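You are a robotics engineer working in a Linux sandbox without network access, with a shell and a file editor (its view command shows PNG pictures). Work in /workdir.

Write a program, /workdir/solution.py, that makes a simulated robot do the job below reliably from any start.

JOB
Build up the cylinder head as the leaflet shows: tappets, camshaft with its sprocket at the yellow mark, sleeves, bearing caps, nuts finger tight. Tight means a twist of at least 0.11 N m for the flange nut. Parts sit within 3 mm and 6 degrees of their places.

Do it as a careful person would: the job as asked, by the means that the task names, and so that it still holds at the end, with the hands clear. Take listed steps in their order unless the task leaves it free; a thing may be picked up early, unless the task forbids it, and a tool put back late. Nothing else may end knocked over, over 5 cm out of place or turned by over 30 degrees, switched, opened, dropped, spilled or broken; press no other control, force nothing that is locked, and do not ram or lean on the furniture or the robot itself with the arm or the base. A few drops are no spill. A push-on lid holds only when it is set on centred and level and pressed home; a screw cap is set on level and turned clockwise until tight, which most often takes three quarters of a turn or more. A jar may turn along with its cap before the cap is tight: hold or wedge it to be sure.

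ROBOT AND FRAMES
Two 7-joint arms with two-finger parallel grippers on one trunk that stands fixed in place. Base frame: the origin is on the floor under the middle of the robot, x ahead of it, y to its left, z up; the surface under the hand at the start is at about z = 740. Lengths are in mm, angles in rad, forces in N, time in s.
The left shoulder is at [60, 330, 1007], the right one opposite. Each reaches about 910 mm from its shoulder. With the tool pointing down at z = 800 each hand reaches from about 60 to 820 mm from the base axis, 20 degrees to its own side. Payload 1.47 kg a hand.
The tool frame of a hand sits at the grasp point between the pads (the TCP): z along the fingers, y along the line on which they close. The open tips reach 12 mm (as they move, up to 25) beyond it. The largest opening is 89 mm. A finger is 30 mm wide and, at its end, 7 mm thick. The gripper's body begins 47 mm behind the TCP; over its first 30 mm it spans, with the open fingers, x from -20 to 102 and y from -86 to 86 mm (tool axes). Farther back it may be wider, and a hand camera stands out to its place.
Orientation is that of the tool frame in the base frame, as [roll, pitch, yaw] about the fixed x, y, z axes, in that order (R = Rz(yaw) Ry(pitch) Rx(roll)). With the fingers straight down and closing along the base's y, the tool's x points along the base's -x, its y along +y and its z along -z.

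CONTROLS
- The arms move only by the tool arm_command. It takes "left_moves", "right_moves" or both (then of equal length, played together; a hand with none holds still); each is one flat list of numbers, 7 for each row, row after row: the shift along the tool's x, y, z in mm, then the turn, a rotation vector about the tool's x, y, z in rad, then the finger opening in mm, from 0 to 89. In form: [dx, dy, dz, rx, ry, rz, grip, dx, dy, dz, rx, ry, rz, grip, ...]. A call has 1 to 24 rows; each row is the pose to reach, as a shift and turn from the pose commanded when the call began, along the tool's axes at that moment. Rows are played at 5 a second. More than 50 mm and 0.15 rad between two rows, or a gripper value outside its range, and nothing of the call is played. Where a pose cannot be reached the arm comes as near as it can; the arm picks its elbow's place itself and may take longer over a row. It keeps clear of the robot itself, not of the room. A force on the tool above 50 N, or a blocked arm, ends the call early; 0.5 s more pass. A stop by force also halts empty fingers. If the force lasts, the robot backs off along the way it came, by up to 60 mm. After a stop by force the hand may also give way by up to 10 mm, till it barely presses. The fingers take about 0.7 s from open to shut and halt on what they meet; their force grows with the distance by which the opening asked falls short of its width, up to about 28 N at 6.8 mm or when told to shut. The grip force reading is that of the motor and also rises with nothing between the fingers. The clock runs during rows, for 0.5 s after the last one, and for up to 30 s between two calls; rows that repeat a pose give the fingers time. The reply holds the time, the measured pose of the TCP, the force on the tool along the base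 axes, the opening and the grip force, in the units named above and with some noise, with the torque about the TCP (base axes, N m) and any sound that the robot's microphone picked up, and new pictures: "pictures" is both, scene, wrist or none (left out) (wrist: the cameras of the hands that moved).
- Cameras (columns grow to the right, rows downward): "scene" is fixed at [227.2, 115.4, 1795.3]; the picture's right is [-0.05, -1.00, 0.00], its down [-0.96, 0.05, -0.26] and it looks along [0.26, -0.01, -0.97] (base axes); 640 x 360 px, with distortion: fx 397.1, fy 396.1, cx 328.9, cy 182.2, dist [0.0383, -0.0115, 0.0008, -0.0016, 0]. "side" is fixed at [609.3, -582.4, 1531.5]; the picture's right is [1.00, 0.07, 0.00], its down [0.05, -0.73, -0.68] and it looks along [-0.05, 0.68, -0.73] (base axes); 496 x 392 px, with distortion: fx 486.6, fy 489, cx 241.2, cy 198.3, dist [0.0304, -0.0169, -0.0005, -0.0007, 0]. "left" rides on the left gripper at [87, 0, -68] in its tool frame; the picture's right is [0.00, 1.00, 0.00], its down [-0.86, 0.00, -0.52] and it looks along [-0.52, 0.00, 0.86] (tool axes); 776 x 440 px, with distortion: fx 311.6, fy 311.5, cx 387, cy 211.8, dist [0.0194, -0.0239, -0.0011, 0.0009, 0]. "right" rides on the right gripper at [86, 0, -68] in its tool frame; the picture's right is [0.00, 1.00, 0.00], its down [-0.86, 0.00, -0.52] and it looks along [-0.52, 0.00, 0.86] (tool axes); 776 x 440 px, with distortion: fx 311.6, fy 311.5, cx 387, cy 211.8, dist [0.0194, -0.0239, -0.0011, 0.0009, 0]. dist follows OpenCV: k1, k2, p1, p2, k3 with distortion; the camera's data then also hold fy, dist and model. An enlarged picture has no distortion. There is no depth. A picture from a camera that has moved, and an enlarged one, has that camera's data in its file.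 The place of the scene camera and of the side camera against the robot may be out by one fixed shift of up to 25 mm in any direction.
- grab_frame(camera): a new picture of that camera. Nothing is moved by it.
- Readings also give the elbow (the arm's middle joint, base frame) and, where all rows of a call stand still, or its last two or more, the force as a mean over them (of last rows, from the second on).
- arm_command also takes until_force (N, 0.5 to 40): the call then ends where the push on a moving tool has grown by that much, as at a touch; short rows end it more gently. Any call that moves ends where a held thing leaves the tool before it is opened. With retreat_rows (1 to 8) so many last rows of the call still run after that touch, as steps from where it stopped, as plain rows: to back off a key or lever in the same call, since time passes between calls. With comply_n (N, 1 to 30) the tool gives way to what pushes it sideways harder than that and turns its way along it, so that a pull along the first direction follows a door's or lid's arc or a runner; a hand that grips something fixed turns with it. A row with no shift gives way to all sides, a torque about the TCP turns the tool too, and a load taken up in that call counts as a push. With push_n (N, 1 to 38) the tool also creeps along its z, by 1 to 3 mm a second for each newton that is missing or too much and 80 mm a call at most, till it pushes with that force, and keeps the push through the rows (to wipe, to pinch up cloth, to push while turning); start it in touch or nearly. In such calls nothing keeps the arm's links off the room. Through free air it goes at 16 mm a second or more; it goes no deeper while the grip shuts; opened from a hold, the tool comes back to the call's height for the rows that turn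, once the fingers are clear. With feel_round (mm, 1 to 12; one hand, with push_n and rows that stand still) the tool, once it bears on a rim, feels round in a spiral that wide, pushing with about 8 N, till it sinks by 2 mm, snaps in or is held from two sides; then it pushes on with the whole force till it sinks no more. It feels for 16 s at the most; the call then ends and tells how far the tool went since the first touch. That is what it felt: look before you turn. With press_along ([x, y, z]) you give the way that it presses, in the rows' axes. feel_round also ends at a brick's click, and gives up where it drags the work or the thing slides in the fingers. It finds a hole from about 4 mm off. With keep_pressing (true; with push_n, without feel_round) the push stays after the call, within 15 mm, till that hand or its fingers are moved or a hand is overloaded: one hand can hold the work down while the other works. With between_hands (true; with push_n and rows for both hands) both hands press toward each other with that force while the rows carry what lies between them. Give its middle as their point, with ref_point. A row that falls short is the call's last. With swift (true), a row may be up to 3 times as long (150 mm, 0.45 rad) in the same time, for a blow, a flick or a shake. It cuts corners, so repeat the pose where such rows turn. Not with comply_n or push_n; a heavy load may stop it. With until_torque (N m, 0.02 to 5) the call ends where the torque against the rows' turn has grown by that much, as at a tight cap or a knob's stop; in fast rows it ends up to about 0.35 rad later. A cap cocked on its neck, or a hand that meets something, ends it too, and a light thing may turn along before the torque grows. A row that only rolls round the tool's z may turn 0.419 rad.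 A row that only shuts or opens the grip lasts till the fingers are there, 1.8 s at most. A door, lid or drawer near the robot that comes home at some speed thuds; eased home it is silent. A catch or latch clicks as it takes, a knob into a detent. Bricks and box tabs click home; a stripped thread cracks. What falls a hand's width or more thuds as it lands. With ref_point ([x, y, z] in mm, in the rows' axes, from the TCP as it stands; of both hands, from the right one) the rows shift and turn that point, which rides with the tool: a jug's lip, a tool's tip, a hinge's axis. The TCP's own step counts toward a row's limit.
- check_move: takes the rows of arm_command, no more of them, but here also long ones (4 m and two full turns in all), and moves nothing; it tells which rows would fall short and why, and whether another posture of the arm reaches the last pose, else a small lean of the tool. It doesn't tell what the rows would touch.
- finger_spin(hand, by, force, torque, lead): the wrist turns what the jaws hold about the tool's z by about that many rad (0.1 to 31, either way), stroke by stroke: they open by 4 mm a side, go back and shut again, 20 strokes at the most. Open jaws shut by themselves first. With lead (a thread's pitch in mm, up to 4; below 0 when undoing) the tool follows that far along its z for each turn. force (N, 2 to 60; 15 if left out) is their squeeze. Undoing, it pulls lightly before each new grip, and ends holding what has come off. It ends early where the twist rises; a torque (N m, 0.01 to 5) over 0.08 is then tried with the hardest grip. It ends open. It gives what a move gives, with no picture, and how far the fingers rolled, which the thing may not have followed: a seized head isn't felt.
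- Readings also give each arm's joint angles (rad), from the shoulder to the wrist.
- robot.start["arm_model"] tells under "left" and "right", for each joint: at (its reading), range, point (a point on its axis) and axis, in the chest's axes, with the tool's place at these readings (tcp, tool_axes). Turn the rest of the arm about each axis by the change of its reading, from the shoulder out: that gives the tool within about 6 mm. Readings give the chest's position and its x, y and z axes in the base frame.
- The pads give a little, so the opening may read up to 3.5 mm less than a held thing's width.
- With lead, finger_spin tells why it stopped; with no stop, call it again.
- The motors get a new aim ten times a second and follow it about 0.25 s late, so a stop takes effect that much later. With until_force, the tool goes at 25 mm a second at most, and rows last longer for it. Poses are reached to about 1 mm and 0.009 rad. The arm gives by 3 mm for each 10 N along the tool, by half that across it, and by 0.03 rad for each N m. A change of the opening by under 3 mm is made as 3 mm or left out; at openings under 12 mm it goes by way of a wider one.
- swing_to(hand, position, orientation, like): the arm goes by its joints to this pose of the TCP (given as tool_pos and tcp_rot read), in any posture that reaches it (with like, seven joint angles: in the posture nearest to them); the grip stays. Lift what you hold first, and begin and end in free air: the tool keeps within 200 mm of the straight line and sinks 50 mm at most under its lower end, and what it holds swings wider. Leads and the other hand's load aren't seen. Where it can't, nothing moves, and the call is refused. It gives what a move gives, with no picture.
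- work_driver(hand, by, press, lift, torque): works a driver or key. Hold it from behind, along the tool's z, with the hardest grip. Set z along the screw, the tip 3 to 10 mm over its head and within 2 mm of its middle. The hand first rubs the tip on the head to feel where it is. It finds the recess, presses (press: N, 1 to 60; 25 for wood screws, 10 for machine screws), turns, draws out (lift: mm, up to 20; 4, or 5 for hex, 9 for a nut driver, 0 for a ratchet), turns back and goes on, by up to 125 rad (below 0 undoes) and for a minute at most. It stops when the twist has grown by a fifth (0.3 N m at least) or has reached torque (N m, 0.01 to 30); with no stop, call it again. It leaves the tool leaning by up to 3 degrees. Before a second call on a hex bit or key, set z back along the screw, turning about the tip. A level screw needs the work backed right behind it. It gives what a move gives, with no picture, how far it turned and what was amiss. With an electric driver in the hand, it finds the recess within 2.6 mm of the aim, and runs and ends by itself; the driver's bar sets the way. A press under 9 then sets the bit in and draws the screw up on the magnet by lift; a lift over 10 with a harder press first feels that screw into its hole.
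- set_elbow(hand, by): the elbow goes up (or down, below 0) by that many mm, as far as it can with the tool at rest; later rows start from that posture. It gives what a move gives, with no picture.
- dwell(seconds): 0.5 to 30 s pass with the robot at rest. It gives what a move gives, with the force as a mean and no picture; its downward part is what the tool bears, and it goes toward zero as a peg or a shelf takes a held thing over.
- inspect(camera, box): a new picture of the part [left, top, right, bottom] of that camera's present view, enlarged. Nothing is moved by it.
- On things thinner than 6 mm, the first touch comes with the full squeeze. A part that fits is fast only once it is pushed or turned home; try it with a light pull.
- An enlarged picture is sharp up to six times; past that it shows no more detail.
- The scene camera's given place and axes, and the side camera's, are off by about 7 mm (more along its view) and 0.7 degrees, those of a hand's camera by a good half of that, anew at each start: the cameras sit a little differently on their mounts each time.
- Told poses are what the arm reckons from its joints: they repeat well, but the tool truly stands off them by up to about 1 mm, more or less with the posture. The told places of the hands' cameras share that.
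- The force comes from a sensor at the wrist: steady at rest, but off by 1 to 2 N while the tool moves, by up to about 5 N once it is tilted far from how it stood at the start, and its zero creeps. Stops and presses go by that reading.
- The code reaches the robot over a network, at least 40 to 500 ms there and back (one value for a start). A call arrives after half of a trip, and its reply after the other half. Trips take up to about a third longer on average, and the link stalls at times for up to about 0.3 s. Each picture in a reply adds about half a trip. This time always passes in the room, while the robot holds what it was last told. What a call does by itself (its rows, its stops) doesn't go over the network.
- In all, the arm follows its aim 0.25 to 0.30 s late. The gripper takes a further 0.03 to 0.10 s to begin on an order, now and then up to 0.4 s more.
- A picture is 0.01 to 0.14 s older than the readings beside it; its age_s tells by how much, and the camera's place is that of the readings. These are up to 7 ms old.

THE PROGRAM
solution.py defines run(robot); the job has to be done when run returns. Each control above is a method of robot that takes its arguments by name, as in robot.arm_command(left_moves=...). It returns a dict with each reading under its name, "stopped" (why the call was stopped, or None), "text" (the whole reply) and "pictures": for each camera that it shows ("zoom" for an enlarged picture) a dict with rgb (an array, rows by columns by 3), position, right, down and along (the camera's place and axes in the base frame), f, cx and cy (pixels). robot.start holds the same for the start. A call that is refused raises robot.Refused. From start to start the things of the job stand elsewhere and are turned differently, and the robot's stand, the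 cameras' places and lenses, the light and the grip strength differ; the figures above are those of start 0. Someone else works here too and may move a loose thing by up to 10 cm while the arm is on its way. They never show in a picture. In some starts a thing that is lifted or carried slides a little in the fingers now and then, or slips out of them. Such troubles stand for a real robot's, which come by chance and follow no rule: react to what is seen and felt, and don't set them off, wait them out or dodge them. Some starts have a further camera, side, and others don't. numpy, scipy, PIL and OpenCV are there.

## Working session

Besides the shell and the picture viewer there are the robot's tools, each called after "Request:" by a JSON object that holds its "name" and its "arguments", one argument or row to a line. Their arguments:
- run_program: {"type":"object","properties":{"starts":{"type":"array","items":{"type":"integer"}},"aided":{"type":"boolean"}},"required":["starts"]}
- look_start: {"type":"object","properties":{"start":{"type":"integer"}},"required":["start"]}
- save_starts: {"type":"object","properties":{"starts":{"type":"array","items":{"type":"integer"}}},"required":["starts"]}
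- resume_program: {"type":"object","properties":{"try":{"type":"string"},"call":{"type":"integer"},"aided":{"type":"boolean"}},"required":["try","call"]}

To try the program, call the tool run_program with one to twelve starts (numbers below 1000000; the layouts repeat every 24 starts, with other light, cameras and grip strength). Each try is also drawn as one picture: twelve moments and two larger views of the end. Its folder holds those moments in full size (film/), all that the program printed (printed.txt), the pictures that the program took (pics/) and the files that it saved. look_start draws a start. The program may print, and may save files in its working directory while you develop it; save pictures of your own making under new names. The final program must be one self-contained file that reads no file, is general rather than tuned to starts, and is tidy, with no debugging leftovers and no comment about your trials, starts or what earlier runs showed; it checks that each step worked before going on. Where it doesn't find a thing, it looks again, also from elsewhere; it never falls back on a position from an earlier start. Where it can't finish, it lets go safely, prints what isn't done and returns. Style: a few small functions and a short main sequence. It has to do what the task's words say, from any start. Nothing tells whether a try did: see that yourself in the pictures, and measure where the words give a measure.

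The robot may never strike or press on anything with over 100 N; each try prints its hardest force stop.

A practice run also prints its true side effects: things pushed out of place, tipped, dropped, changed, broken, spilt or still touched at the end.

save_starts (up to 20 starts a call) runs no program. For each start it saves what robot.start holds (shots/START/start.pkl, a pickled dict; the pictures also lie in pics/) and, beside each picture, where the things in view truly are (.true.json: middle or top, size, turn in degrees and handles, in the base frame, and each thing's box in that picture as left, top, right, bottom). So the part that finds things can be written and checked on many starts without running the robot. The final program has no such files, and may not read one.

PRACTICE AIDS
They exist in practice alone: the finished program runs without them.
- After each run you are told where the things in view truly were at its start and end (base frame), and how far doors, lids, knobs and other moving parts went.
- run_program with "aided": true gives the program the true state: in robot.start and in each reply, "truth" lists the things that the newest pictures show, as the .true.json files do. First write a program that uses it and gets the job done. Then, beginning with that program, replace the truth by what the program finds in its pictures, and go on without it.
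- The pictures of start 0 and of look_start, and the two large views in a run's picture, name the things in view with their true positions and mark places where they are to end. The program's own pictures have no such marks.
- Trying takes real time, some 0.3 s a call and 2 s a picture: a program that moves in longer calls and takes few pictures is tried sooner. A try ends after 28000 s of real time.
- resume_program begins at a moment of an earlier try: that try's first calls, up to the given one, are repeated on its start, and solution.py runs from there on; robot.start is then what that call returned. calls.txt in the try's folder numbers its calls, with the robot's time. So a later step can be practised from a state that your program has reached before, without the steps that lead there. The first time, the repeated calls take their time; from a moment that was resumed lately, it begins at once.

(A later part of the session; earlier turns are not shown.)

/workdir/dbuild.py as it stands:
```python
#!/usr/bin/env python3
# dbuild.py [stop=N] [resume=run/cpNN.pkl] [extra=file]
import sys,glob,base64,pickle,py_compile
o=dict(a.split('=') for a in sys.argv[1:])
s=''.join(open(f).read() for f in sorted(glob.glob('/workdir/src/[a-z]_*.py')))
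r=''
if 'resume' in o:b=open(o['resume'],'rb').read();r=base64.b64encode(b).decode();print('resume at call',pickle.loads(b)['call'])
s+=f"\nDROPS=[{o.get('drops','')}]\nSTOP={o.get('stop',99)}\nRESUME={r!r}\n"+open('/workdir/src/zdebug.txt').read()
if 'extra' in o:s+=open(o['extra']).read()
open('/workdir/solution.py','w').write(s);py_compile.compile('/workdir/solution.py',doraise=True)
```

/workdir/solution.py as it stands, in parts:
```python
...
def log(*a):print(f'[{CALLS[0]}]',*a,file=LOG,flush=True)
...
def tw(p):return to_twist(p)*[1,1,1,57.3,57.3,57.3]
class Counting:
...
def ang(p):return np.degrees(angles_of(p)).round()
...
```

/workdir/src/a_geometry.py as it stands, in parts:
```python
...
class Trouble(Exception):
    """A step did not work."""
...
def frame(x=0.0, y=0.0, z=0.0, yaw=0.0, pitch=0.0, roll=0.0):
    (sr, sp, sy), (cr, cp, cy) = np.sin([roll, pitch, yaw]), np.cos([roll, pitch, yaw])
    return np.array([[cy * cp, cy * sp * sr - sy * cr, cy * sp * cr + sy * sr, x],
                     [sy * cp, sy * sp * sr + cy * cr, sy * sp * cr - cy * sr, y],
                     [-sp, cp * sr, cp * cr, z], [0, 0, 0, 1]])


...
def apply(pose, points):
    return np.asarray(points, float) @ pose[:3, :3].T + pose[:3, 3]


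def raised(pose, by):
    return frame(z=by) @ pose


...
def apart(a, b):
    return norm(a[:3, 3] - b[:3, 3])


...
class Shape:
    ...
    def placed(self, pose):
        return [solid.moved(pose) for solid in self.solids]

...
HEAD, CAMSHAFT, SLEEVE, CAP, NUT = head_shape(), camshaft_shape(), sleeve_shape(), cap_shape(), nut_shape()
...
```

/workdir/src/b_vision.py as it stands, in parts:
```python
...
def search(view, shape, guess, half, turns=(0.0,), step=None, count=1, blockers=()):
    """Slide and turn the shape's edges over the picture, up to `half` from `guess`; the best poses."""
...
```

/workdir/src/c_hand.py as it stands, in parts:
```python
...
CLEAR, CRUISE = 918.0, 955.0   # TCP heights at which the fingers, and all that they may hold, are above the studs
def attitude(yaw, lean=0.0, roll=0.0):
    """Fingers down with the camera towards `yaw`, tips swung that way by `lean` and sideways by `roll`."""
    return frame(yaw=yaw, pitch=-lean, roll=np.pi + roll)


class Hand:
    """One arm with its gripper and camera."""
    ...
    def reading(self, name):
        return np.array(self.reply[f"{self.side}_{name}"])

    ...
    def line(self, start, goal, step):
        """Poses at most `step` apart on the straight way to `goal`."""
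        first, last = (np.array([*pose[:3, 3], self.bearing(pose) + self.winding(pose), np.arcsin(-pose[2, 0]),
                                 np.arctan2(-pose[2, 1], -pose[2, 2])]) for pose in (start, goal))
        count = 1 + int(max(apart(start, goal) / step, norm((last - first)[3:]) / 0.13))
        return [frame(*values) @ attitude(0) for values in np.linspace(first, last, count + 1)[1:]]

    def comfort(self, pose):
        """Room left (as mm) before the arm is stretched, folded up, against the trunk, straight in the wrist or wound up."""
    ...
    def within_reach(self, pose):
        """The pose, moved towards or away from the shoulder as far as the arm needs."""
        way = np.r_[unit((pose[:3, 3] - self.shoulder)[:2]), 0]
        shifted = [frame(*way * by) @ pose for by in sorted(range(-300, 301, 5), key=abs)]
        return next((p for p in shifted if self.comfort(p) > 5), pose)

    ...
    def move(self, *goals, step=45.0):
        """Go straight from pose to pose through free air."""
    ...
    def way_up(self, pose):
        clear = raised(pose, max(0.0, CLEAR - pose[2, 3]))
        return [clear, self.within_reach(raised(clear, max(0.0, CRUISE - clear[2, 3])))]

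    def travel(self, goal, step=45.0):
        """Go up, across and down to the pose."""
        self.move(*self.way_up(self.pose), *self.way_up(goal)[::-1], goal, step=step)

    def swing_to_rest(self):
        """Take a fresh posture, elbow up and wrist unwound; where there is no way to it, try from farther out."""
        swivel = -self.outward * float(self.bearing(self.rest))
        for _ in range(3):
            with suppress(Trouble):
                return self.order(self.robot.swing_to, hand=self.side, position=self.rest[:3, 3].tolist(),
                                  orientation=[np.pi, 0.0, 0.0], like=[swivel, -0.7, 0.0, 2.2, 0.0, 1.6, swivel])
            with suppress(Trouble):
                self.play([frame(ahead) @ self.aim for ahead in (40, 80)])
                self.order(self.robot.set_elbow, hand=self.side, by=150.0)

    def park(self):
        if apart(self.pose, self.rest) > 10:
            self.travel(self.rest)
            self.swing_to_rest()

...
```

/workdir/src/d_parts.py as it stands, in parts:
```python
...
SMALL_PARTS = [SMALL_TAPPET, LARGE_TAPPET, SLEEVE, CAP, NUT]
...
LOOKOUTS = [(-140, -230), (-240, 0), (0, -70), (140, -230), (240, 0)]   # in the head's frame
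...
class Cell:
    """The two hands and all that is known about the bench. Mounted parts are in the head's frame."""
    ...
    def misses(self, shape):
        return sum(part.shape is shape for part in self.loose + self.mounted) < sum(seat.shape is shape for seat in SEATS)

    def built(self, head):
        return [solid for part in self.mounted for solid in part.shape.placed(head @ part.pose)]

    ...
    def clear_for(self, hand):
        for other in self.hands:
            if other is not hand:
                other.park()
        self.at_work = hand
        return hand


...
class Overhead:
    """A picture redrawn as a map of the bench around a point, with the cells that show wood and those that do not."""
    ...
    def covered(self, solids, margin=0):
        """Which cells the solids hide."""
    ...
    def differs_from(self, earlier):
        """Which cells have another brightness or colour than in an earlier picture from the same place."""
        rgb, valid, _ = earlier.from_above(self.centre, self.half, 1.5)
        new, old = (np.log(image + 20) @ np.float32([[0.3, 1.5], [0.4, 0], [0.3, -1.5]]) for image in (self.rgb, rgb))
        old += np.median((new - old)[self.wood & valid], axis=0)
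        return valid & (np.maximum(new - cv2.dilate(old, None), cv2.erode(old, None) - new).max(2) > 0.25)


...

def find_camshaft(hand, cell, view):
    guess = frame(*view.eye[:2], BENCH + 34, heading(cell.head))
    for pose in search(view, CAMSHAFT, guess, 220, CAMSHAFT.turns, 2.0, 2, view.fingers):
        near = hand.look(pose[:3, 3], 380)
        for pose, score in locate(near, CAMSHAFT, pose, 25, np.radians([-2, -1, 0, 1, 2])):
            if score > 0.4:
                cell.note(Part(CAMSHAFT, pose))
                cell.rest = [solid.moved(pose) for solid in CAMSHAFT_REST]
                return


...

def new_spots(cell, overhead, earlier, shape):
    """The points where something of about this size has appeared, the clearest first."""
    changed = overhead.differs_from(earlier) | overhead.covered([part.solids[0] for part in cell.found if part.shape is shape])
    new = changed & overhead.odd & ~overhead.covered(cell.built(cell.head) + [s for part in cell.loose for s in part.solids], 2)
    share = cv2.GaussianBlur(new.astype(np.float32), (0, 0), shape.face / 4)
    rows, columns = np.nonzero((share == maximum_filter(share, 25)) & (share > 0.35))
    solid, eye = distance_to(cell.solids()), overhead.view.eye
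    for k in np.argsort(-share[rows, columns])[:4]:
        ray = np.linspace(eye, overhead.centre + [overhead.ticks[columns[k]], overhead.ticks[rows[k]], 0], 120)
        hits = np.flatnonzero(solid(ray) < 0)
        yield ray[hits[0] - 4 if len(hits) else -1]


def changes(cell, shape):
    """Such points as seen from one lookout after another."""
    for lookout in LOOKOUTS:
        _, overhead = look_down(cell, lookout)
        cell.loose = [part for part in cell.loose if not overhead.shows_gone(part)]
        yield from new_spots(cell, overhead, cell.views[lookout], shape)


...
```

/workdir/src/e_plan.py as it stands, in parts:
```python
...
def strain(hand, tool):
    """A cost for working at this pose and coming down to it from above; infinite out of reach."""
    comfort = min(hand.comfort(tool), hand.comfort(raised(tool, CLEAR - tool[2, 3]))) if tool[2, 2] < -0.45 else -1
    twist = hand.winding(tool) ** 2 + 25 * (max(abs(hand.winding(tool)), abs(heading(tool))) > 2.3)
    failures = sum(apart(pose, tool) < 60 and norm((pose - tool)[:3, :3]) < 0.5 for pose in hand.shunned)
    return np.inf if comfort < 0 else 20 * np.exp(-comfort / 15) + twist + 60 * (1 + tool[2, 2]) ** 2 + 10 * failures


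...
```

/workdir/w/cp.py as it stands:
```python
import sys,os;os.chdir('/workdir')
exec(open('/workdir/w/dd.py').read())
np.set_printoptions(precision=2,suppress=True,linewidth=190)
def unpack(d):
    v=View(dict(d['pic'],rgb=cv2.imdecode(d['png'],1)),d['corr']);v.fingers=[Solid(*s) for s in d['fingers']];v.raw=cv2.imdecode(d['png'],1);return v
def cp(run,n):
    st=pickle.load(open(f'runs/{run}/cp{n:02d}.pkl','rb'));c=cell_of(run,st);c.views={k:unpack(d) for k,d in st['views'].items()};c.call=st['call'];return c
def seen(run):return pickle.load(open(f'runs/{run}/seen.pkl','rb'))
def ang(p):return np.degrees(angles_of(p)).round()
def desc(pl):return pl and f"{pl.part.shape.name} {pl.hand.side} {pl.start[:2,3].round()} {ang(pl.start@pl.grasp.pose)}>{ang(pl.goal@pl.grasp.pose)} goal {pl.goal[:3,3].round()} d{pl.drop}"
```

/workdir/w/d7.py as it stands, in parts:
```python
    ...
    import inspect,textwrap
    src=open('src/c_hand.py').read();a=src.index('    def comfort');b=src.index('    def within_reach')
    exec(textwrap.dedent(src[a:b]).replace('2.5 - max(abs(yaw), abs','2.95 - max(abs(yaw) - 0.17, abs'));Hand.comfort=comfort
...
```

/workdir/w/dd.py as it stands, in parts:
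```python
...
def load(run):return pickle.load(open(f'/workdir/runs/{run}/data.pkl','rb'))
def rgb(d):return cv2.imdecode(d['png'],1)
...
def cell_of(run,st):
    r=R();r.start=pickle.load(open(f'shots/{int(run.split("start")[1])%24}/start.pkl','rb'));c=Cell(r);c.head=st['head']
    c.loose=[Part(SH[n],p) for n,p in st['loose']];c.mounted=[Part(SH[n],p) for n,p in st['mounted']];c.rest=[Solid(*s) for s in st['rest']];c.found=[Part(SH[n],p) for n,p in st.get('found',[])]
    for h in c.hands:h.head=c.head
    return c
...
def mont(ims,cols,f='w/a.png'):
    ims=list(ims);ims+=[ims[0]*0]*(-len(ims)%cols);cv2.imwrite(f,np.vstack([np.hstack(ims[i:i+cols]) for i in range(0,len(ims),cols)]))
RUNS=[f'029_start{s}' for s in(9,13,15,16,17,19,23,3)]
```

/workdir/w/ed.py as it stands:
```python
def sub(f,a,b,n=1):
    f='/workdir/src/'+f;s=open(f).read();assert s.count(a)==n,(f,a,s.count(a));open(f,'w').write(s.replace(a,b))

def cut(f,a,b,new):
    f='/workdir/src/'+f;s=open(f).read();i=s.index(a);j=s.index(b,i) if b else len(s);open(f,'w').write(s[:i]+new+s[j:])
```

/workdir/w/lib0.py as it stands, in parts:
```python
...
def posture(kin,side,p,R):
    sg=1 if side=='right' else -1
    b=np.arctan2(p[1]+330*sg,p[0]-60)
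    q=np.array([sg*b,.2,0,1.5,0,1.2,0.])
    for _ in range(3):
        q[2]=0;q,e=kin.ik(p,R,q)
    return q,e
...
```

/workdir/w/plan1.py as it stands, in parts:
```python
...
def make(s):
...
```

```bash
cd /workdir && python3 - <<'E'
exec(open('/workdir/w/ed.py').read())
cut('c_hand.py','    def travel(','    def swing_to_rest','''    def cross(self, goal, step=45.0):
        """Go up, and across to this high pose on a way that stays within reach."""
        clear, high = self.way_up(self.pose)
        self.move(clear, high, *map(self.within_reach, self.line(high, goal, step)), step=step)

    def travel(self, goal, step=45.0):
        """Go up, across and down to the pose; where the arm does not follow, begin again from a fresh posture."""
        clear, high = self.way_up(goal)
        for _ in range(2):
            self.cross(high, step)
            if apart(self.pose, high) < 20:
                return self.move(clear, goal, step=step)
            self.park()
        raise Trouble(f"the {self.side} arm fell short")

''')
sub('c_hand.py','self.travel(self.rest)','self.cross(self.rest)')
sub('c_hand.py','shifted = [frame(*way * by) @ pose for by in sorted(range(-300, 301, 5), key=abs)]','shifted = (frame(*way * by) @ pose for by in sorted(range(-300, 301, 5), key=abs))')
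E
cat > w/e7.py <<'E'
exec(open('/workdir/w/cp.py').read())
import re
c=make(0);R=[]
for f in sorted(glob.glob('runs/04[23]_*/log.txt')):
    H=None
    for l in open(f):
        m=re.search(r'CAL left \[(.*?)\] (\S+)',l)
        if m:H=frame(*map(float,m[1].split()),np.radians(float(m[2])))
        m=re.search(r'PICK (.*) (left|right) at \[(.*?)\] \[(.*?)\] -> \[(.*?)\] \[(.*?)\]',l)
        if m:
            h=c.hands[m[2]=='right'];a,A,b,B=[np.array(list(map(float,m[k].split()))) for k in(3,4,5,6)];b=apply(H,[*b,0])[:2]
            P,Q=[h.within_reach(frame(*p,CRUISE,*np.radians(t)[::-1])@attitude(0)) for p,t in((a,A),(b,B))]
            for tag,s,e in('rest>pick',h.within_reach(h.rest),P),('pick>goal',P,Q),('goal>rest',Q,h.within_reach(h.rest)):
                L=h.line(s,e,45);sh=[(norm((h.within_reach(p)[:3,3]-h.shoulder)[:2])-norm((p[:3,3]-h.shoulder)[:2])) for p in L]
                R.append((max(map(abs,sh)),min(map(h.comfort,L)),f[5:16],m[1],m[2],tag,A,B,np.array(sh).round().astype(int)))
R.sort(key=lambda r:-r[0]);print(len(R),sum(r[0]>0 for r in R),sum(r[0]>20 for r in R))
for r in R[:14]:print('%.0f %.0f'%r[:2],*r[2:])
E
OMP_NUM_THREADS=1 python3 w/e7.py
cat > w/e8.py <<'E'
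exec(open('/workdir/w/cp.py').read())
S=seen('043_start19');ld=[d for d in S if d['who']=='look_down' and d['lookout']==(0,-70)];print([d['state']['call'] for d in ld])
ref=unpack(ld[1]);d=[d for d in ld if d['state']['call']==285][0];v=unpack(d);o=Overhead(v,v.eye,300);ch=o.differs_from(ref)
for m in ch,ch&o.odd:print(cv2.GaussianBlur(m.astype(np.float32),(0,0),4)[150:260,215:280].max())
mont([cv2.resize(x[120:300,170:330].astype(np.uint8),None,fx=3,fy=3,interpolation=0) for x in(o.rgb[:,:,::-1],np.dstack([ch]*3)*255,np.dstack([o.odd]*3)*255)],3)
E
OMP_NUM_THREADS=1 python3 w/e8.py
```

```text
783 37 3
150 -35 043_start19 nut right pick>goal [ -1. -42. -20.] [ -0. -41. 120.] [  0   0  35  85 120 145 150 150 140 120  85  30   0   0   0   0   0   0   0]
35 -25 043_start6/ sleeve left pick>goal [  -0.   16. -176.] [ -0. -49.  40.] [-10 -20 -25 -30 -35 -35 -30 -30 -20 -15   0   0   0   0   0   0   0   0   0   0   0   0   0   0   0   0   0   0   0   0   0]
30 -1 042_start45 large tappet right pick>goal [ -0. -35. -50.] [ -0. -35.  83.] [ 0  0  0  0  0  0  0  0 25 30 25  0  0  0  0  0  0  0]
20 -11 042_start38 large tappet left rest>pick [ -0. -15.   0.] [ -0. -15. -71.] [10 20 20 10  0  0  0  0  0  0  0  0  0  0  0]
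20 -13 042_start38 large tappet left rest>pick [  0. -15.  18.] [ -0. -15. -71.] [10 20 20 15  0  0  0  0  0  0  0  0  0]
20 -10 042_start38 small tappet right rest>pick [-0. -0. 50.] [-0. -0. 74.] [10 15 20 10  0  0  0  0  0  0]
15 -5 042_start63 sleeve left rest>pick [ -0. -57.  59.] [-0. 10. 20.] [ 5 10 15 10  5  0  0  0  0  0  0  0]
15 -6 042_start65 large tappet left rest>pick [ -0.  -8. -30.] [ -0.  -8. -86.] [10 15 10  5  0  0  0  0  0  0  0  0  0  0  0]
15 -7 042_start38 large tappet left rest>pick [ -0.  -0. -60.] [ -0.  -0. -96.] [10 15 15  5  0  0  0  0  0  0  0  0  0  0]
10 -2 043_start23 sleeve left goal>rest [  -0.   15. -179.] [  -0.  -49. -120.] [ 0  0  0  0  0  0  0  0  0  0  0  0  5 10 10 10  5  0]
10 -2 042_start56 nut right goal>rest [ -0. -41. -80.] [ -0. -41. -80.] [ 0  0  0  0  0  0  0  0  5 10  5  5  0]
10 -4 043_start6/ sleeve left goal>rest [  -0.   16. -176.] [ -0. -49.  40.] [ 0  0  0  0  0  0  0  0  0  5 10 10  0]
10 -0 043_start19 nut right goal>rest [ -1. -44. -45.] [ -1. -44. -25.] [ 0  0  0  0  0  0  0  0  0  0  5 10  5  0]
10 -0 042_start57 nut right goal>rest [ -0. -35.  54.] [ -0. -35. -40.] [ 0  0  0  0  0  0  0  0 10  5  0]
[41, 107, 285, 307, 375]
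0.51887906
0.030548545
```

View /workdir/w/a.png

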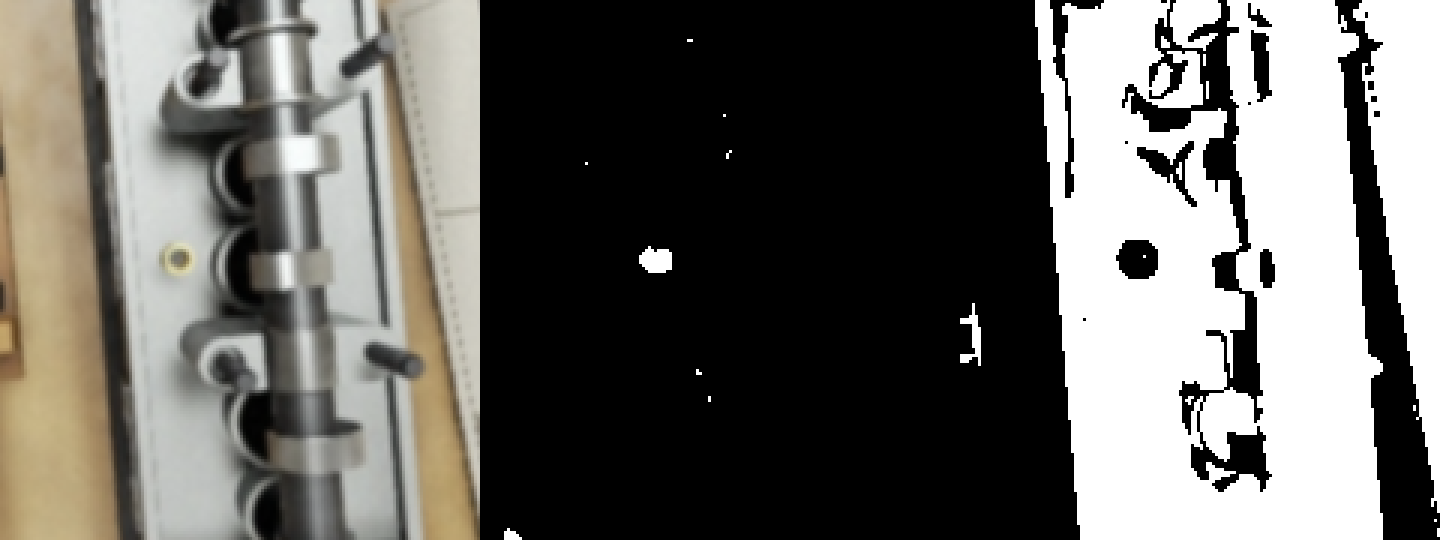

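```bash
cd /workdir && python3 - <<'E'
exec(open('/workdir/w/ed.py').read())
sub('d_parts.py','''    new = changed & overhead.odd & ~overhead.covered(cell.built(cell.head) + [s for part in cell.loose for s in part.solids], 2)
''','''    known = overhead.covered(cell.built(cell.head) + [solid for part in cell.loose for solid in part.solids], 2)
    new = changed & ~known & (overhead.odd | overhead.covered(HEAD.placed(cell.head)))
''')
E
cat > w/e9.py <<'E'
exec(open('/workdir/w/cp.py').read())
new_ns=new_spots;s=open('bak/src_042/d_parts.py').read();exec(s[s.index('def new_spots'):s.index('def changes')])
for run in sorted(glob.glob('runs/04[23]_*')+glob.glob('runs/037_*')):
    run=run[5:];S=[d for d in seen(run) if d['who']=='look_down'];ref={};n=0
    for i,d in enumerate(S):
        k=d['lookout'];m=len(d['state']['mounted']);stage=any(x[0]=='camshaft' for x in d['state']['mounted'])
        if k not in LOOKOUTS:continue
        if (k,stage) not in ref:ref[k,stage]=d;continue
        c=cell_of(run,d['state']);v=unpack(d);o=Overhead(v,v.eye,300);sh=next((x for x in SMALL_PARTS if c.misses(x)),NUT)
        a,b=[[tuple(apply(inv(c.head),p).astype(int).tolist()) for p in f(c,o,unpack(ref[k,stage]),sh)] for f in(new_spots,new_ns)]
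        if a or b:print(run,d['state']['call'],m,sh.name,k,a,'' if a==b else ('->',b))
E
OMP_NUM_THREADS=1 python3 w/e9.py
```

```text
037_start26 86 1 large tappet (-140, -230) [(-24, -203, 10)] 
042_start36 261 6 nut (-140, -230) [(-169, -126, 10)] 
042_start36 267 6 nut (0, -70) [(221, -38, 10)] 
042_start38 207 5 large tappet (-140, -230) [(80, -211, 10)] 
042_start42 185 5 large tappet (140, -230) [(356, -125, 9)] 
042_start45 302 8 sleeve (-140, -230) [(-130, -160, 11)] 
042_start46 522 12 nut (-240, 0) [(-79, -27, 68)] ('->', [(-82, -25, 68)])
042_start46 530 12 nut (0, -70) [(29, -26, 67)] ('->', [(27, -27, 67)])
042_start46 536 12 nut (140, -230) [(373, -51, 10)] 
042_start54 692 14 nut (-140, -230) [(130, -77, 10)] 
042_start56 70 0 nut (0, -70) [(230, 23, 10)] 
042_start56 81 0 nut (240, 0) [(367, 23, 21)] 
042_start63 286 8 sleeve (-140, -230) [(-96, -182, 10)] 
043_start13 99 0 nut (0, -70) [(257, 12, 9)] 
043_start13 209 1 sleeve (-140, -230) [(-91, -122, 9)] 
043_start13 258 1 nut (-140, -230) [(94, -150, 9)] 
043_start13 288 1 nut (-140, -230) [(-117, -110, 9)] 
043_start13 338 1 sleeve (-240, 0) [] ('->', [(-114, -26, 67)])
043_start13 340 1 sleeve (0, -70) [(-111, -28, 67)] 
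043_start13 393 1 nut (-140, -230) [(144, -258, 9), (112, -260, 9), (26, -48, 67)] 
043_start19 141 1 sleeve (-140, -230) [(-14, -93, 9)] 
043_start19 195 1 nut (-140, -230) [(-95, -159, 9)] 
043_start19 226 1 nut (-140, -230) [(-88, -82, 9)] 
043_start19 285 1 sleeve (0, -70) [] ('->', [(-13, -34, 68)])
043_start19 307 1 sleeve (0, -70) [] ('->', [(-13, -34, 68)])
043_start19 375 2 nut (0, -70) [(103, -36, 68)] ('->', [(103, -36, 68), (-13, -34, 68)])
043_start19 428 2 nut (-240, 0) [(-104, -35, 67)] 
043_start23 139 1 sleeve (-140, -230) [(-17, -88, 10)] 
043_start23 191 1 nut (-140, -230) [(0, -82, 10)] 
043_start23 244 1 nut (-140, -230) [(66, -99, 10)] 
043_start23 297 1 sleeve (-140, -230) [(-10, -107, 10)] 
043_start23 350 1 nut (-140, -230) [(-89, -81, 10)] 
043_start23 408 1 nut (0, -70) [(74, -36, 69)] 
043_start6 130 1 sleeve (-140, -230) [(107, -80, 10)] 
043_start6 181 1 sleeve (-140, -230) [(-27, -81, 10)] 
043_start6 230 1 sleeve (-140, -230) [(80, -112, 10)] 
043_start6 290 1 sleeve (0, -70) [(37, -27, 68)] ('->', [(36, -28, 68)])
043_start6 344 1 sleeve (-240, 0) [(-79, -32, 66)] 
043_start6 374 1 sleeve (-140, -230) [(-250, -24, 10)] 
```

```bash
cd /workdir && cat > w/x_air.py <<'E'

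def run(robot):
    robot=ROBOT[0]=Counting(robot);cell=Cell(robot);N=[0,0,0]
    _park=Hand.park;_order=Hand.order
    def park(s):
        if sys._getframe(1).f_code.co_name=='travel':
            g=sys._getframe(1).f_locals['high'];N[1]+=1;print('LOST',CALLS[0],s.side,ang(LAST[0]),ang(g),g[:2,3].round(),tw(inv(g)@s.pose).round(),s.reading('joint angles'))
        _park(s)
    def order(s,c,**k):
        try:_order(s,c,**k)
        except Trouble as e:print(CALLS[0],str(e)[:200]);raise
    Hand.park=park;Hand.order=order
    for h in cell.hands:h.swing_to_rest()
    for h in cell.hands:
        cell.clear_for(h).grip=15.;LAST=[h.rest]
        G=[frame(604,-149,975,*np.radians([-176,16,0]))@attitude(0),frame(517,-119,975,*np.radians([40,-49,0]))@attitude(0)] if h.side=='left' else []
        while len(G)<24:
            g=frame(RNG.uniform(450,650),RNG.uniform(-250,250),975)@attitude(RNG.uniform(-np.pi,np.pi),RNG.uniform(-.6,1),RNG.uniform(-.3,.3)*(RNG.random()<.3))
            if strain(h,raised(g,-200))<np.inf:G.append(g)
        for k,g in enumerate(G):
            try:
                if k%2==0:h.park();LAST[0]=h.rest
                h.travel(g,20. if k%2 else 45.);N[0]+=1;e=tw(inv(g)@h.pose);log(h.side,ang(g),e,h.reading('joint angles'))
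                if norm(e[3:])>3 or norm(e[:3])>6:print('OFF',CALLS[0],h.side,ang(LAST[0]),ang(g),e.round(),round(h.comfort(g)),h.reading('joint angles'))
            except Trouble as e:N[2]+=1;print('TROUBLE',CALLS[0],str(e)[:90])
            LAST[0]=g
    print(N,'real %.0f s'%(time.time()-T0))
E
./dbuild.py extra=w/x_air.py
```

```text
(no output)
```

Request:
{"name": "run_program", "arguments": {
  "starts": [22,12,13,21],
  "aided": true
}}

```text
start 22: the program ran to its end; ended at 457 s after 155 calls; force stops 0; side effects: none; picture: runs/044_start22/film.png
truly, at the start (base frame, mm): small tappet middle [573.0, 95.0, 754.0], turned 43.0 degrees; large tappet middle [566.0, -20.0, 754.0], turned -76.0 degrees; large tappet middle [555.0, -126.0, 754.0], turned 23.0 degrees; small tappet middle [563.0, 41.0, 754.0], turned -100.0 degrees; small tappet middle [508.0, -28.0, 754.0], turned 65.0 degrees; large tappet middle [550.0, -257.0, 754.0], turned 60.0 degrees; camshaft middle [631.0, -20.0, 774.0], turned -94.0 degrees; dowel sleeve middle [559.0, 234.0, 748.0], turned 157.0 degrees; bearing cap middle [848.0, 234.0, 750.0], turned -53.0 degrees; dowel sleeve middle [619.0, 229.0, 748.0], turned 155.0 degrees; bearing cap middle [731.0, 211.0, 750.0], turned -83.0 degrees; flange nut middle [794.0, -236.0, 746.0], turned -84.0 degrees; flange nut middle [692.0, -255.0, 746.0], turned 54.0 degrees; flange nut middle [784.0, -335.0, 746.0], turned 78.0 degrees; flange nut middle [684.0, -300.0, 746.0], turned -107.0 degrees; plug boot middle [502.0, -412.0, 749.0], turned 176.0 degrees
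truly, at the end (base frame, mm): small tappet middle [573.0, 95.0, 754.0], turned 43.0 degrees; large tappet middle [566.0, -20.0, 754.0], turned -76.0 degrees; large tappet middle [555.0, -126.0, 754.0], turned 23.0 degrees; small tappet middle [563.0, 41.0, 754.0], turned -100.0 degrees; small tappet middle [508.0, -28.0, 754.0], turned 65.0 degrees; large tappet middle [550.0, -257.0, 754.0], turned 60.0 degrees; camshaft middle [631.0, -20.0, 774.0], turned -94.0 degrees; dowel sleeve middle [559.0, 234.0, 748.0], turned 157.0 degrees; bearing cap middle [848.0, 234.0, 750.0], turned -53.0 degrees; dowel sleeve middle [619.0, 229.0, 748.0], turned 155.0 degrees; bearing cap middle [731.0, 211.0, 750.0], turned -83.0 degrees; flange nut middle [794.0, -236.0, 746.0], turned -84.0 degrees; flange nut middle [692.0, -255.0, 746.0], turned 54.0 degrees; flange nut middle [784.0, -335.0, 746.0], turned 78.0 degrees; flange nut middle [684.0, -300.0, 746.0], turned -107.0 degrees; camshaft rest middle [631.0, -4.0, 757.0], turned -94.0 degrees
[48, 0, 0] real 480 s

start 12: the program ran to its end; ended at 461 s after 156 calls; force stops 0; side effects: none; picture: runs/044_start12/film.png
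truly, at the start (base frame, mm): small tappet middle [550.0, 144.0, 754.0], turned -160.0 degrees; large tappet middle [503.0, -42.0, 754.0], turned -80.0 degrees; large tappet middle [502.0, -116.0, 754.0], turned 156.0 degrees; small tappet middle [636.0, 177.0, 754.0], turned -7.0 degrees; small tappet middle [518.0, 85.0, 754.0], turned 174.0 degrees; large tappet middle [579.0, -294.0, 754.0], turned -103.0 degrees; camshaft middle [615.0, -13.0, 774.0], turned -98.0 degrees; dowel sleeve middle [674.0, 243.0, 748.0], turned 159.0 degrees; bearing cap middle [609.0, 229.0, 750.0], turned -84.0 degrees; dowel sleeve middle [705.0, 224.0, 748.0], turned 84.0 degrees; bearing cap middle [818.0, 204.0, 750.0], turned -149.0 degrees; flange nut middle [530.0, -204.0, 746.0], turned -126.0 degrees; flange nut middle [763.0, -247.0, 746.0], turned 127.0 degrees; flange nut middle [605.0, -225.0, 746.0], turned -35.0 degrees; flange nut middle [668.0, -363.0, 746.0], turned -101.0 degrees; plug boot middle [467.0, -427.0, 749.0], turned 175.0 degrees
truly, at the end (base frame, mm): small tappet middle [550.0, 144.0, 754.0], turned -160.0 degrees; large tappet middle [503.0, -42.0, 754.0], turned -80.0 degrees; large tappet middle [502.0, -116.0, 754.0], turned 156.0 degrees; small tappet middle [636.0, 177.0, 754.0], turned -7.0 degrees; small tappet middle [518.0, 85.0, 754.0], turned 174.0 degrees; large tappet middle [579.0, -294.0, 754.0], turned -103.0 degrees; camshaft middle [615.0, -13.0, 774.0], turned -98.0 degrees; dowel sleeve middle [674.0, 243.0, 748.0], turned 159.0 degrees; bearing cap middle [609.0, 229.0, 750.0], turned -84.0 degrees; dowel sleeve middle [705.0, 224.0, 748.0], turned 84.0 degrees; bearing cap middle [818.0, 204.0, 750.0], turned -149.0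 degrees; flange nut middle [530.0, -204.0, 746.0], turned -126.0 degrees; flange nut middle [763.0, -247.0, 746.0], turned 127.0 degrees; flange nut middle [605.0, -225.0, 746.0], turned -35.0 degrees; flange nut middle [668.0, -363.0, 746.0], turned -101.0 degrees; plug boot middle [548.0, -434.0, 749.0], turned -5.0 degrees
[48, 0, 0] real 485 s

start 13: the program ran to its end; ended at 445 s after 152 calls; force stops 0; side effects: none; picture: runs/044_start13/film.png
truly, at the start (base frame, mm): small tappet middle [599.0, 181.0, 754.0], turned 154.0 degrees; large tappet middle [486.0, -45.0, 754.0], turned -171.0 degrees; large tappet middle [615.0, -233.0, 754.0], turned -1.0 degrees; small tappet middle [485.0, 169.0, 754.0], turned -99.0 degrees; small tappet middle [543.0, 34.0, 754.0], turned -70.0 degrees; large tappet middle [498.0, -180.0, 754.0], turned -95.0 degrees; camshaft middle [612.0, -8.0, 774.0], turned -93.0 degrees; dowel sleeve middle [635.0, 288.0, 748.0], turned 72.0 degrees; bearing cap middle [729.0, 273.0, 750.0], turned -102.0 degrees; dowel sleeve middle [575.0, 247.0, 748.0], turned 174.0 degrees; bearing cap middle [768.0, 220.0, 750.0], turned -103.0 degrees; flange nut middle [667.0, -224.0, 746.0], turned 170.0 degrees; flange nut middle [739.0, -211.0, 746.0], turned -30.0 degrees; flange nut middle [539.0, -255.0, 746.0], turned 30.0 degrees; flange nut middle [742.0, -263.0, 746.0], turned -6.0 degrees; plug boot middle [482.0, -392.0, 749.0], turned 177.0 degrees
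truly, at the end (base frame, mm): small tappet middle [599.0, 181.0, 754.0], turned 154.0 degrees; large tappet middle [486.0, -45.0, 754.0], turned -171.0 degrees; large tappet middle [615.0, -233.0, 754.0], turned -1.0 degrees; small tappet middle [485.0, 169.0, 754.0], turned -99.0 degrees; small tappet middle [543.0, 34.0, 754.0], turned -70.0 degrees; large tappet middle [498.0, -180.0, 754.0], turned -95.0 degrees; camshaft middle [612.0, -8.0, 774.0], turned -93.0 degrees; dowel sleeve middle [635.0, 288.0, 748.0], turned 72.0 degrees; bearing cap middle [729.0, 273.0, 750.0], turned -102.0 degrees; dowel sleeve middle [575.0, 247.0, 748.0], turned 174.0 degrees; bearing cap middle [768.0, 220.0, 750.0], turned -103.0 degrees; flange nut middle [667.0, -224.0, 746.0], turned 170.0 degrees; flange nut middle [739.0, -211.0, 746.0], turned -30.0 degrees; flange nut middle [539.0, -255.0, 746.0], turned 30.0 degrees; flange nut middle [742.0, -263.0, 746.0], turned -6.0 degrees; camshaft rest middle [612.0, 8.0, 757.0], turned -93.0 degrees
OFF 96 right [ -0.   4. -55.] [-0. 22. 19.] [-11.  -1.   6.   0.   0.   0.] -17 [ 0.24  1.04  0.43  0.43 -0.34  2.08  0.09]
[48, 0, 0] real 476 s

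start 21: the program ran to its end; ended at 480 s after 156 calls; force stops 0; side effects: none; picture: runs/044_start21/film.png
truly, at the start (base frame, mm): small tappet middle [505.0, 239.0, 754.0], turned -87.0 degrees; large tappet middle [508.0, -40.0, 754.0], turned 35.0 degrees; large tappet middle [601.0, -241.0, 754.0], turned -77.0 degrees; small tappet middle [501.0, 183.0, 754.0], turned -12.0 degrees; small tappet middle [503.0, 29.0, 754.0], turned 14.0 degrees; large tappet middle [498.0, -125.0, 754.0], turned 129.0 degrees; camshaft middle [615.0, 12.0, 774.0], turned -92.0 degrees; dowel sleeve middle [645.0, 221.0, 748.0], turned 25.0 degrees; bearing cap middle [820.0, 294.0, 750.0], turned -15.0 degrees; dowel sleeve middle [550.0, 209.0, 748.0], turned 32.0 degrees; bearing cap middle [732.0, 236.0, 750.0], turned -74.0 degrees; flange nut middle [702.0, -216.0, 746.0], turned 88.0 degrees; flange nut middle [764.0, -241.0, 746.0], turned 122.0 degrees; flange nut middle [549.0, -255.0, 746.0], turned 177.0 degrees; flange nut middle [768.0, -279.0, 746.0], turned -163.0 degrees
truly, at the end (base frame, mm): small tappet middle [505.0, 239.0, 754.0], turned -87.0 degrees; large tappet middle [508.0, -40.0, 754.0], turned 35.0 degrees; large tappet middle [601.0, -241.0, 754.0], turned -77.0 degrees; small tappet middle [501.0, 183.0, 754.0], turned -12.0 degrees; small tappet middle [503.0, 29.0, 754.0], turned 14.0 degrees; large tappet middle [498.0, -125.0, 754.0], turned 129.0 degrees; camshaft middle [615.0, 12.0, 774.0], turned -92.0 degrees; dowel sleeve middle [645.0, 221.0, 748.0], turned 25.0 degrees; bearing cap middle [820.0, 294.0, 750.0], turned -15.0 degrees; dowel sleeve middle [550.0, 209.0, 748.0], turned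 32.0 degrees; bearing cap middle [732.0, 236.0, 750.0], turned -74.0 degrees; flange nut middle [702.0, -216.0, 746.0], turned 88.0 degrees; flange nut middle [764.0, -241.0, 746.0], turned 122.0 degrees; flange nut middle [549.0, -255.0, 746.0], turned 177.0 degrees; flange nut middle [768.0, -279.0, 746.0], turned -163.0 degrees; camshaft rest middle [614.0, 28.0, 757.0], turned -92.0 degrees
[48, 0, 0] real 494 s
```

```bash
cd /workdir; cp -r src bak/src_044; cat w/x_drop.py | tail -32; cat > w/f1.py <<'E'
exec(open('/workdir/w/cp.py').read())
ims=[]
for r in RUNS:
    D=load(r);D=D['data'] if isinstance(D,dict) and 'data' in D else D
    if isinstance(D,dict):print(D.keys());D=next(v for v in D.values() if isinstance(v,list))
    C=[d for d in D if d['kind']=='cam'];print(r,len(C),C and [t for t in C[-1].get('truth') or [] if 'camshaft' in t['name']])
    if C:ims.append(rgb(C[0])[:,:,::-1])
mont(ims,2)
E
python3 w/f1.py | cut -c1-400
```

```text
                hand.travel(hand.camera_over(np.r_[p[:2],BENCH]+cell.head[:3,0]*x,300));keep('close',hand,hand.look(p,380 if t['name']=='camshaft' else 130),target=t)
def drop(cell,seat):
    for _ in range(3):
        try:
            plan=choose(cell,seat);hand=plan.hand;cell.clear_for(hand).park()
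        except Trouble:return
        try:pick(cell,plan);break
        except Trouble:plan.goal=plan.start;set_down(cell,plan)
    else:return
    goal=raised(plan.goal,HANDLING[seat.shape].entry+10)@inv(plan.held)
    goals=(*hand.way_up(hand.pose),*hand.way_up(goal)[::-1],goal)
    path=[p for a,b in zip((hand.aim,*goals),goals) for p in line(a,b,30.)]
    k=int(RNG.integers(2,len(path)-2));log('TESTDROP',seat.shape.name,k,len(path),apply(inv(cell.head),(path[k]@plan.held)[:3,3]))
    if k>20:hand.play(path[:k-15]);path=path[k-15:];k=15
    hand.play(path[:k+2],[hand.grip]*(k-1)+[min(89,hand.gap+9)]*3)
    hand.set_grip(min(89,plan.grasp.width+15));hand.move(raised(hand.aim,20))
def run(robot):
    robot=ROBOT[0]=Counting(robot);cell=Cell(robot)
    try:
        get_ready(cell);before=lookouts(cell,'ref')
        if PROTO=='B':
            for seat in SEATS[:7]:mount(cell,seat)
            before=lookouts(cell,'mid')
        cell.lost=lambda:[];cell.misses=lambda s:False
        for seat in (SEATS[:6] if PROTO=='A' else SEATS[7:]):drop(cell,seat)
        seen=lookouts(cell,'now',before);closeups(cell,seen)
        if PROTO=='A':
            globals()['plan_clearing']=lambda *a:None
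            drop(cell,SEATS[6]);closeups(cell,lookouts(cell,'cam',seen))
    except Trouble:log(traceback.format_exc())
    finally:pickle.dump(DATA,open('data.pkl','wb'))
    print('real %.0f s'%(time.time()-T0))
029_start9 4 [{'name': 'camshaft', 'centre': [590.0, -30.0, 774.0], 'size': [302.0, 54.0, 54.0], 'yaw': -88.0, 'tilt': 56, 'foot_top_z': [736.0, 811.0], 'new': 1}, {'name': 'camshaft rest', 'centre': [591.0, -15.0, 757.0], 'size': [150.0, 56.0, 34.0], 'yaw': -88.0, 'tilt': 0, 'foot_top_z': [740.0, 774.0]}]
029_start13 4 [{'name': 'camshaft', 'centre': [684.0, -20.0, 822.0], 'size': [302.0, 54.0, 54.0], 'yaw': -134.0, 'tilt': 72, 'foot_top_z': [731.0, 913.0], 'new': 1}]
029_start15 4 [{'name': 'camshaft', 'centre': [361.0, -558.0, 21.0], 'size': [302.0, 54.0, 54.0], 'yaw': 17.0, 'tilt': 60, 'foot_top_z': [-23.0, 64.0]}]
029_start16 4 [{'name': 'camshaft', 'centre': [226.0, 161.0, 20.0], 'size': [302.0, 54.0, 54.0], 'yaw': 104.0, 'tilt': 85, 'foot_top_z': [-16.0, 57.0]}]
029_start17 4 [{'name': 'camshaft', 'centre': [495.0, -88.0, 774.0], 'size': [302.0, 54.0, 54.0], 'yaw': -89.0, 'tilt': 163, 'foot_top_z': [719.0, 829.0], 'new': 1}]
029_start19 4 [{'name': 'camshaft', 'centre': [479.0, -126.0, 761.0], 'size': [302.0, 54.0, 54.0], 'yaw': -93.0, 'tilt': 60, 'foot_top_z': [717.0, 804.0], 'new': 1}]
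029_start23 4 [{'name': 'camshaft', 'centre': [473.0, -78.0, 783.0], 'size': [302.0, 54.0, 54.0], 'yaw': -124.0, 'tilt': 128, 'foot_top_z': [733.0, 833.0], 'new': 1}]
029_start3 4 [{'name': 'camshaft', 'centre': [491.0, -35.0, 778.0], 'size': [302.0, 54.0, 54.0], 'yaw': -101.0, 'tilt': 116, 'foot_top_z': [730.0, 827.0], 'new': 1}]
```

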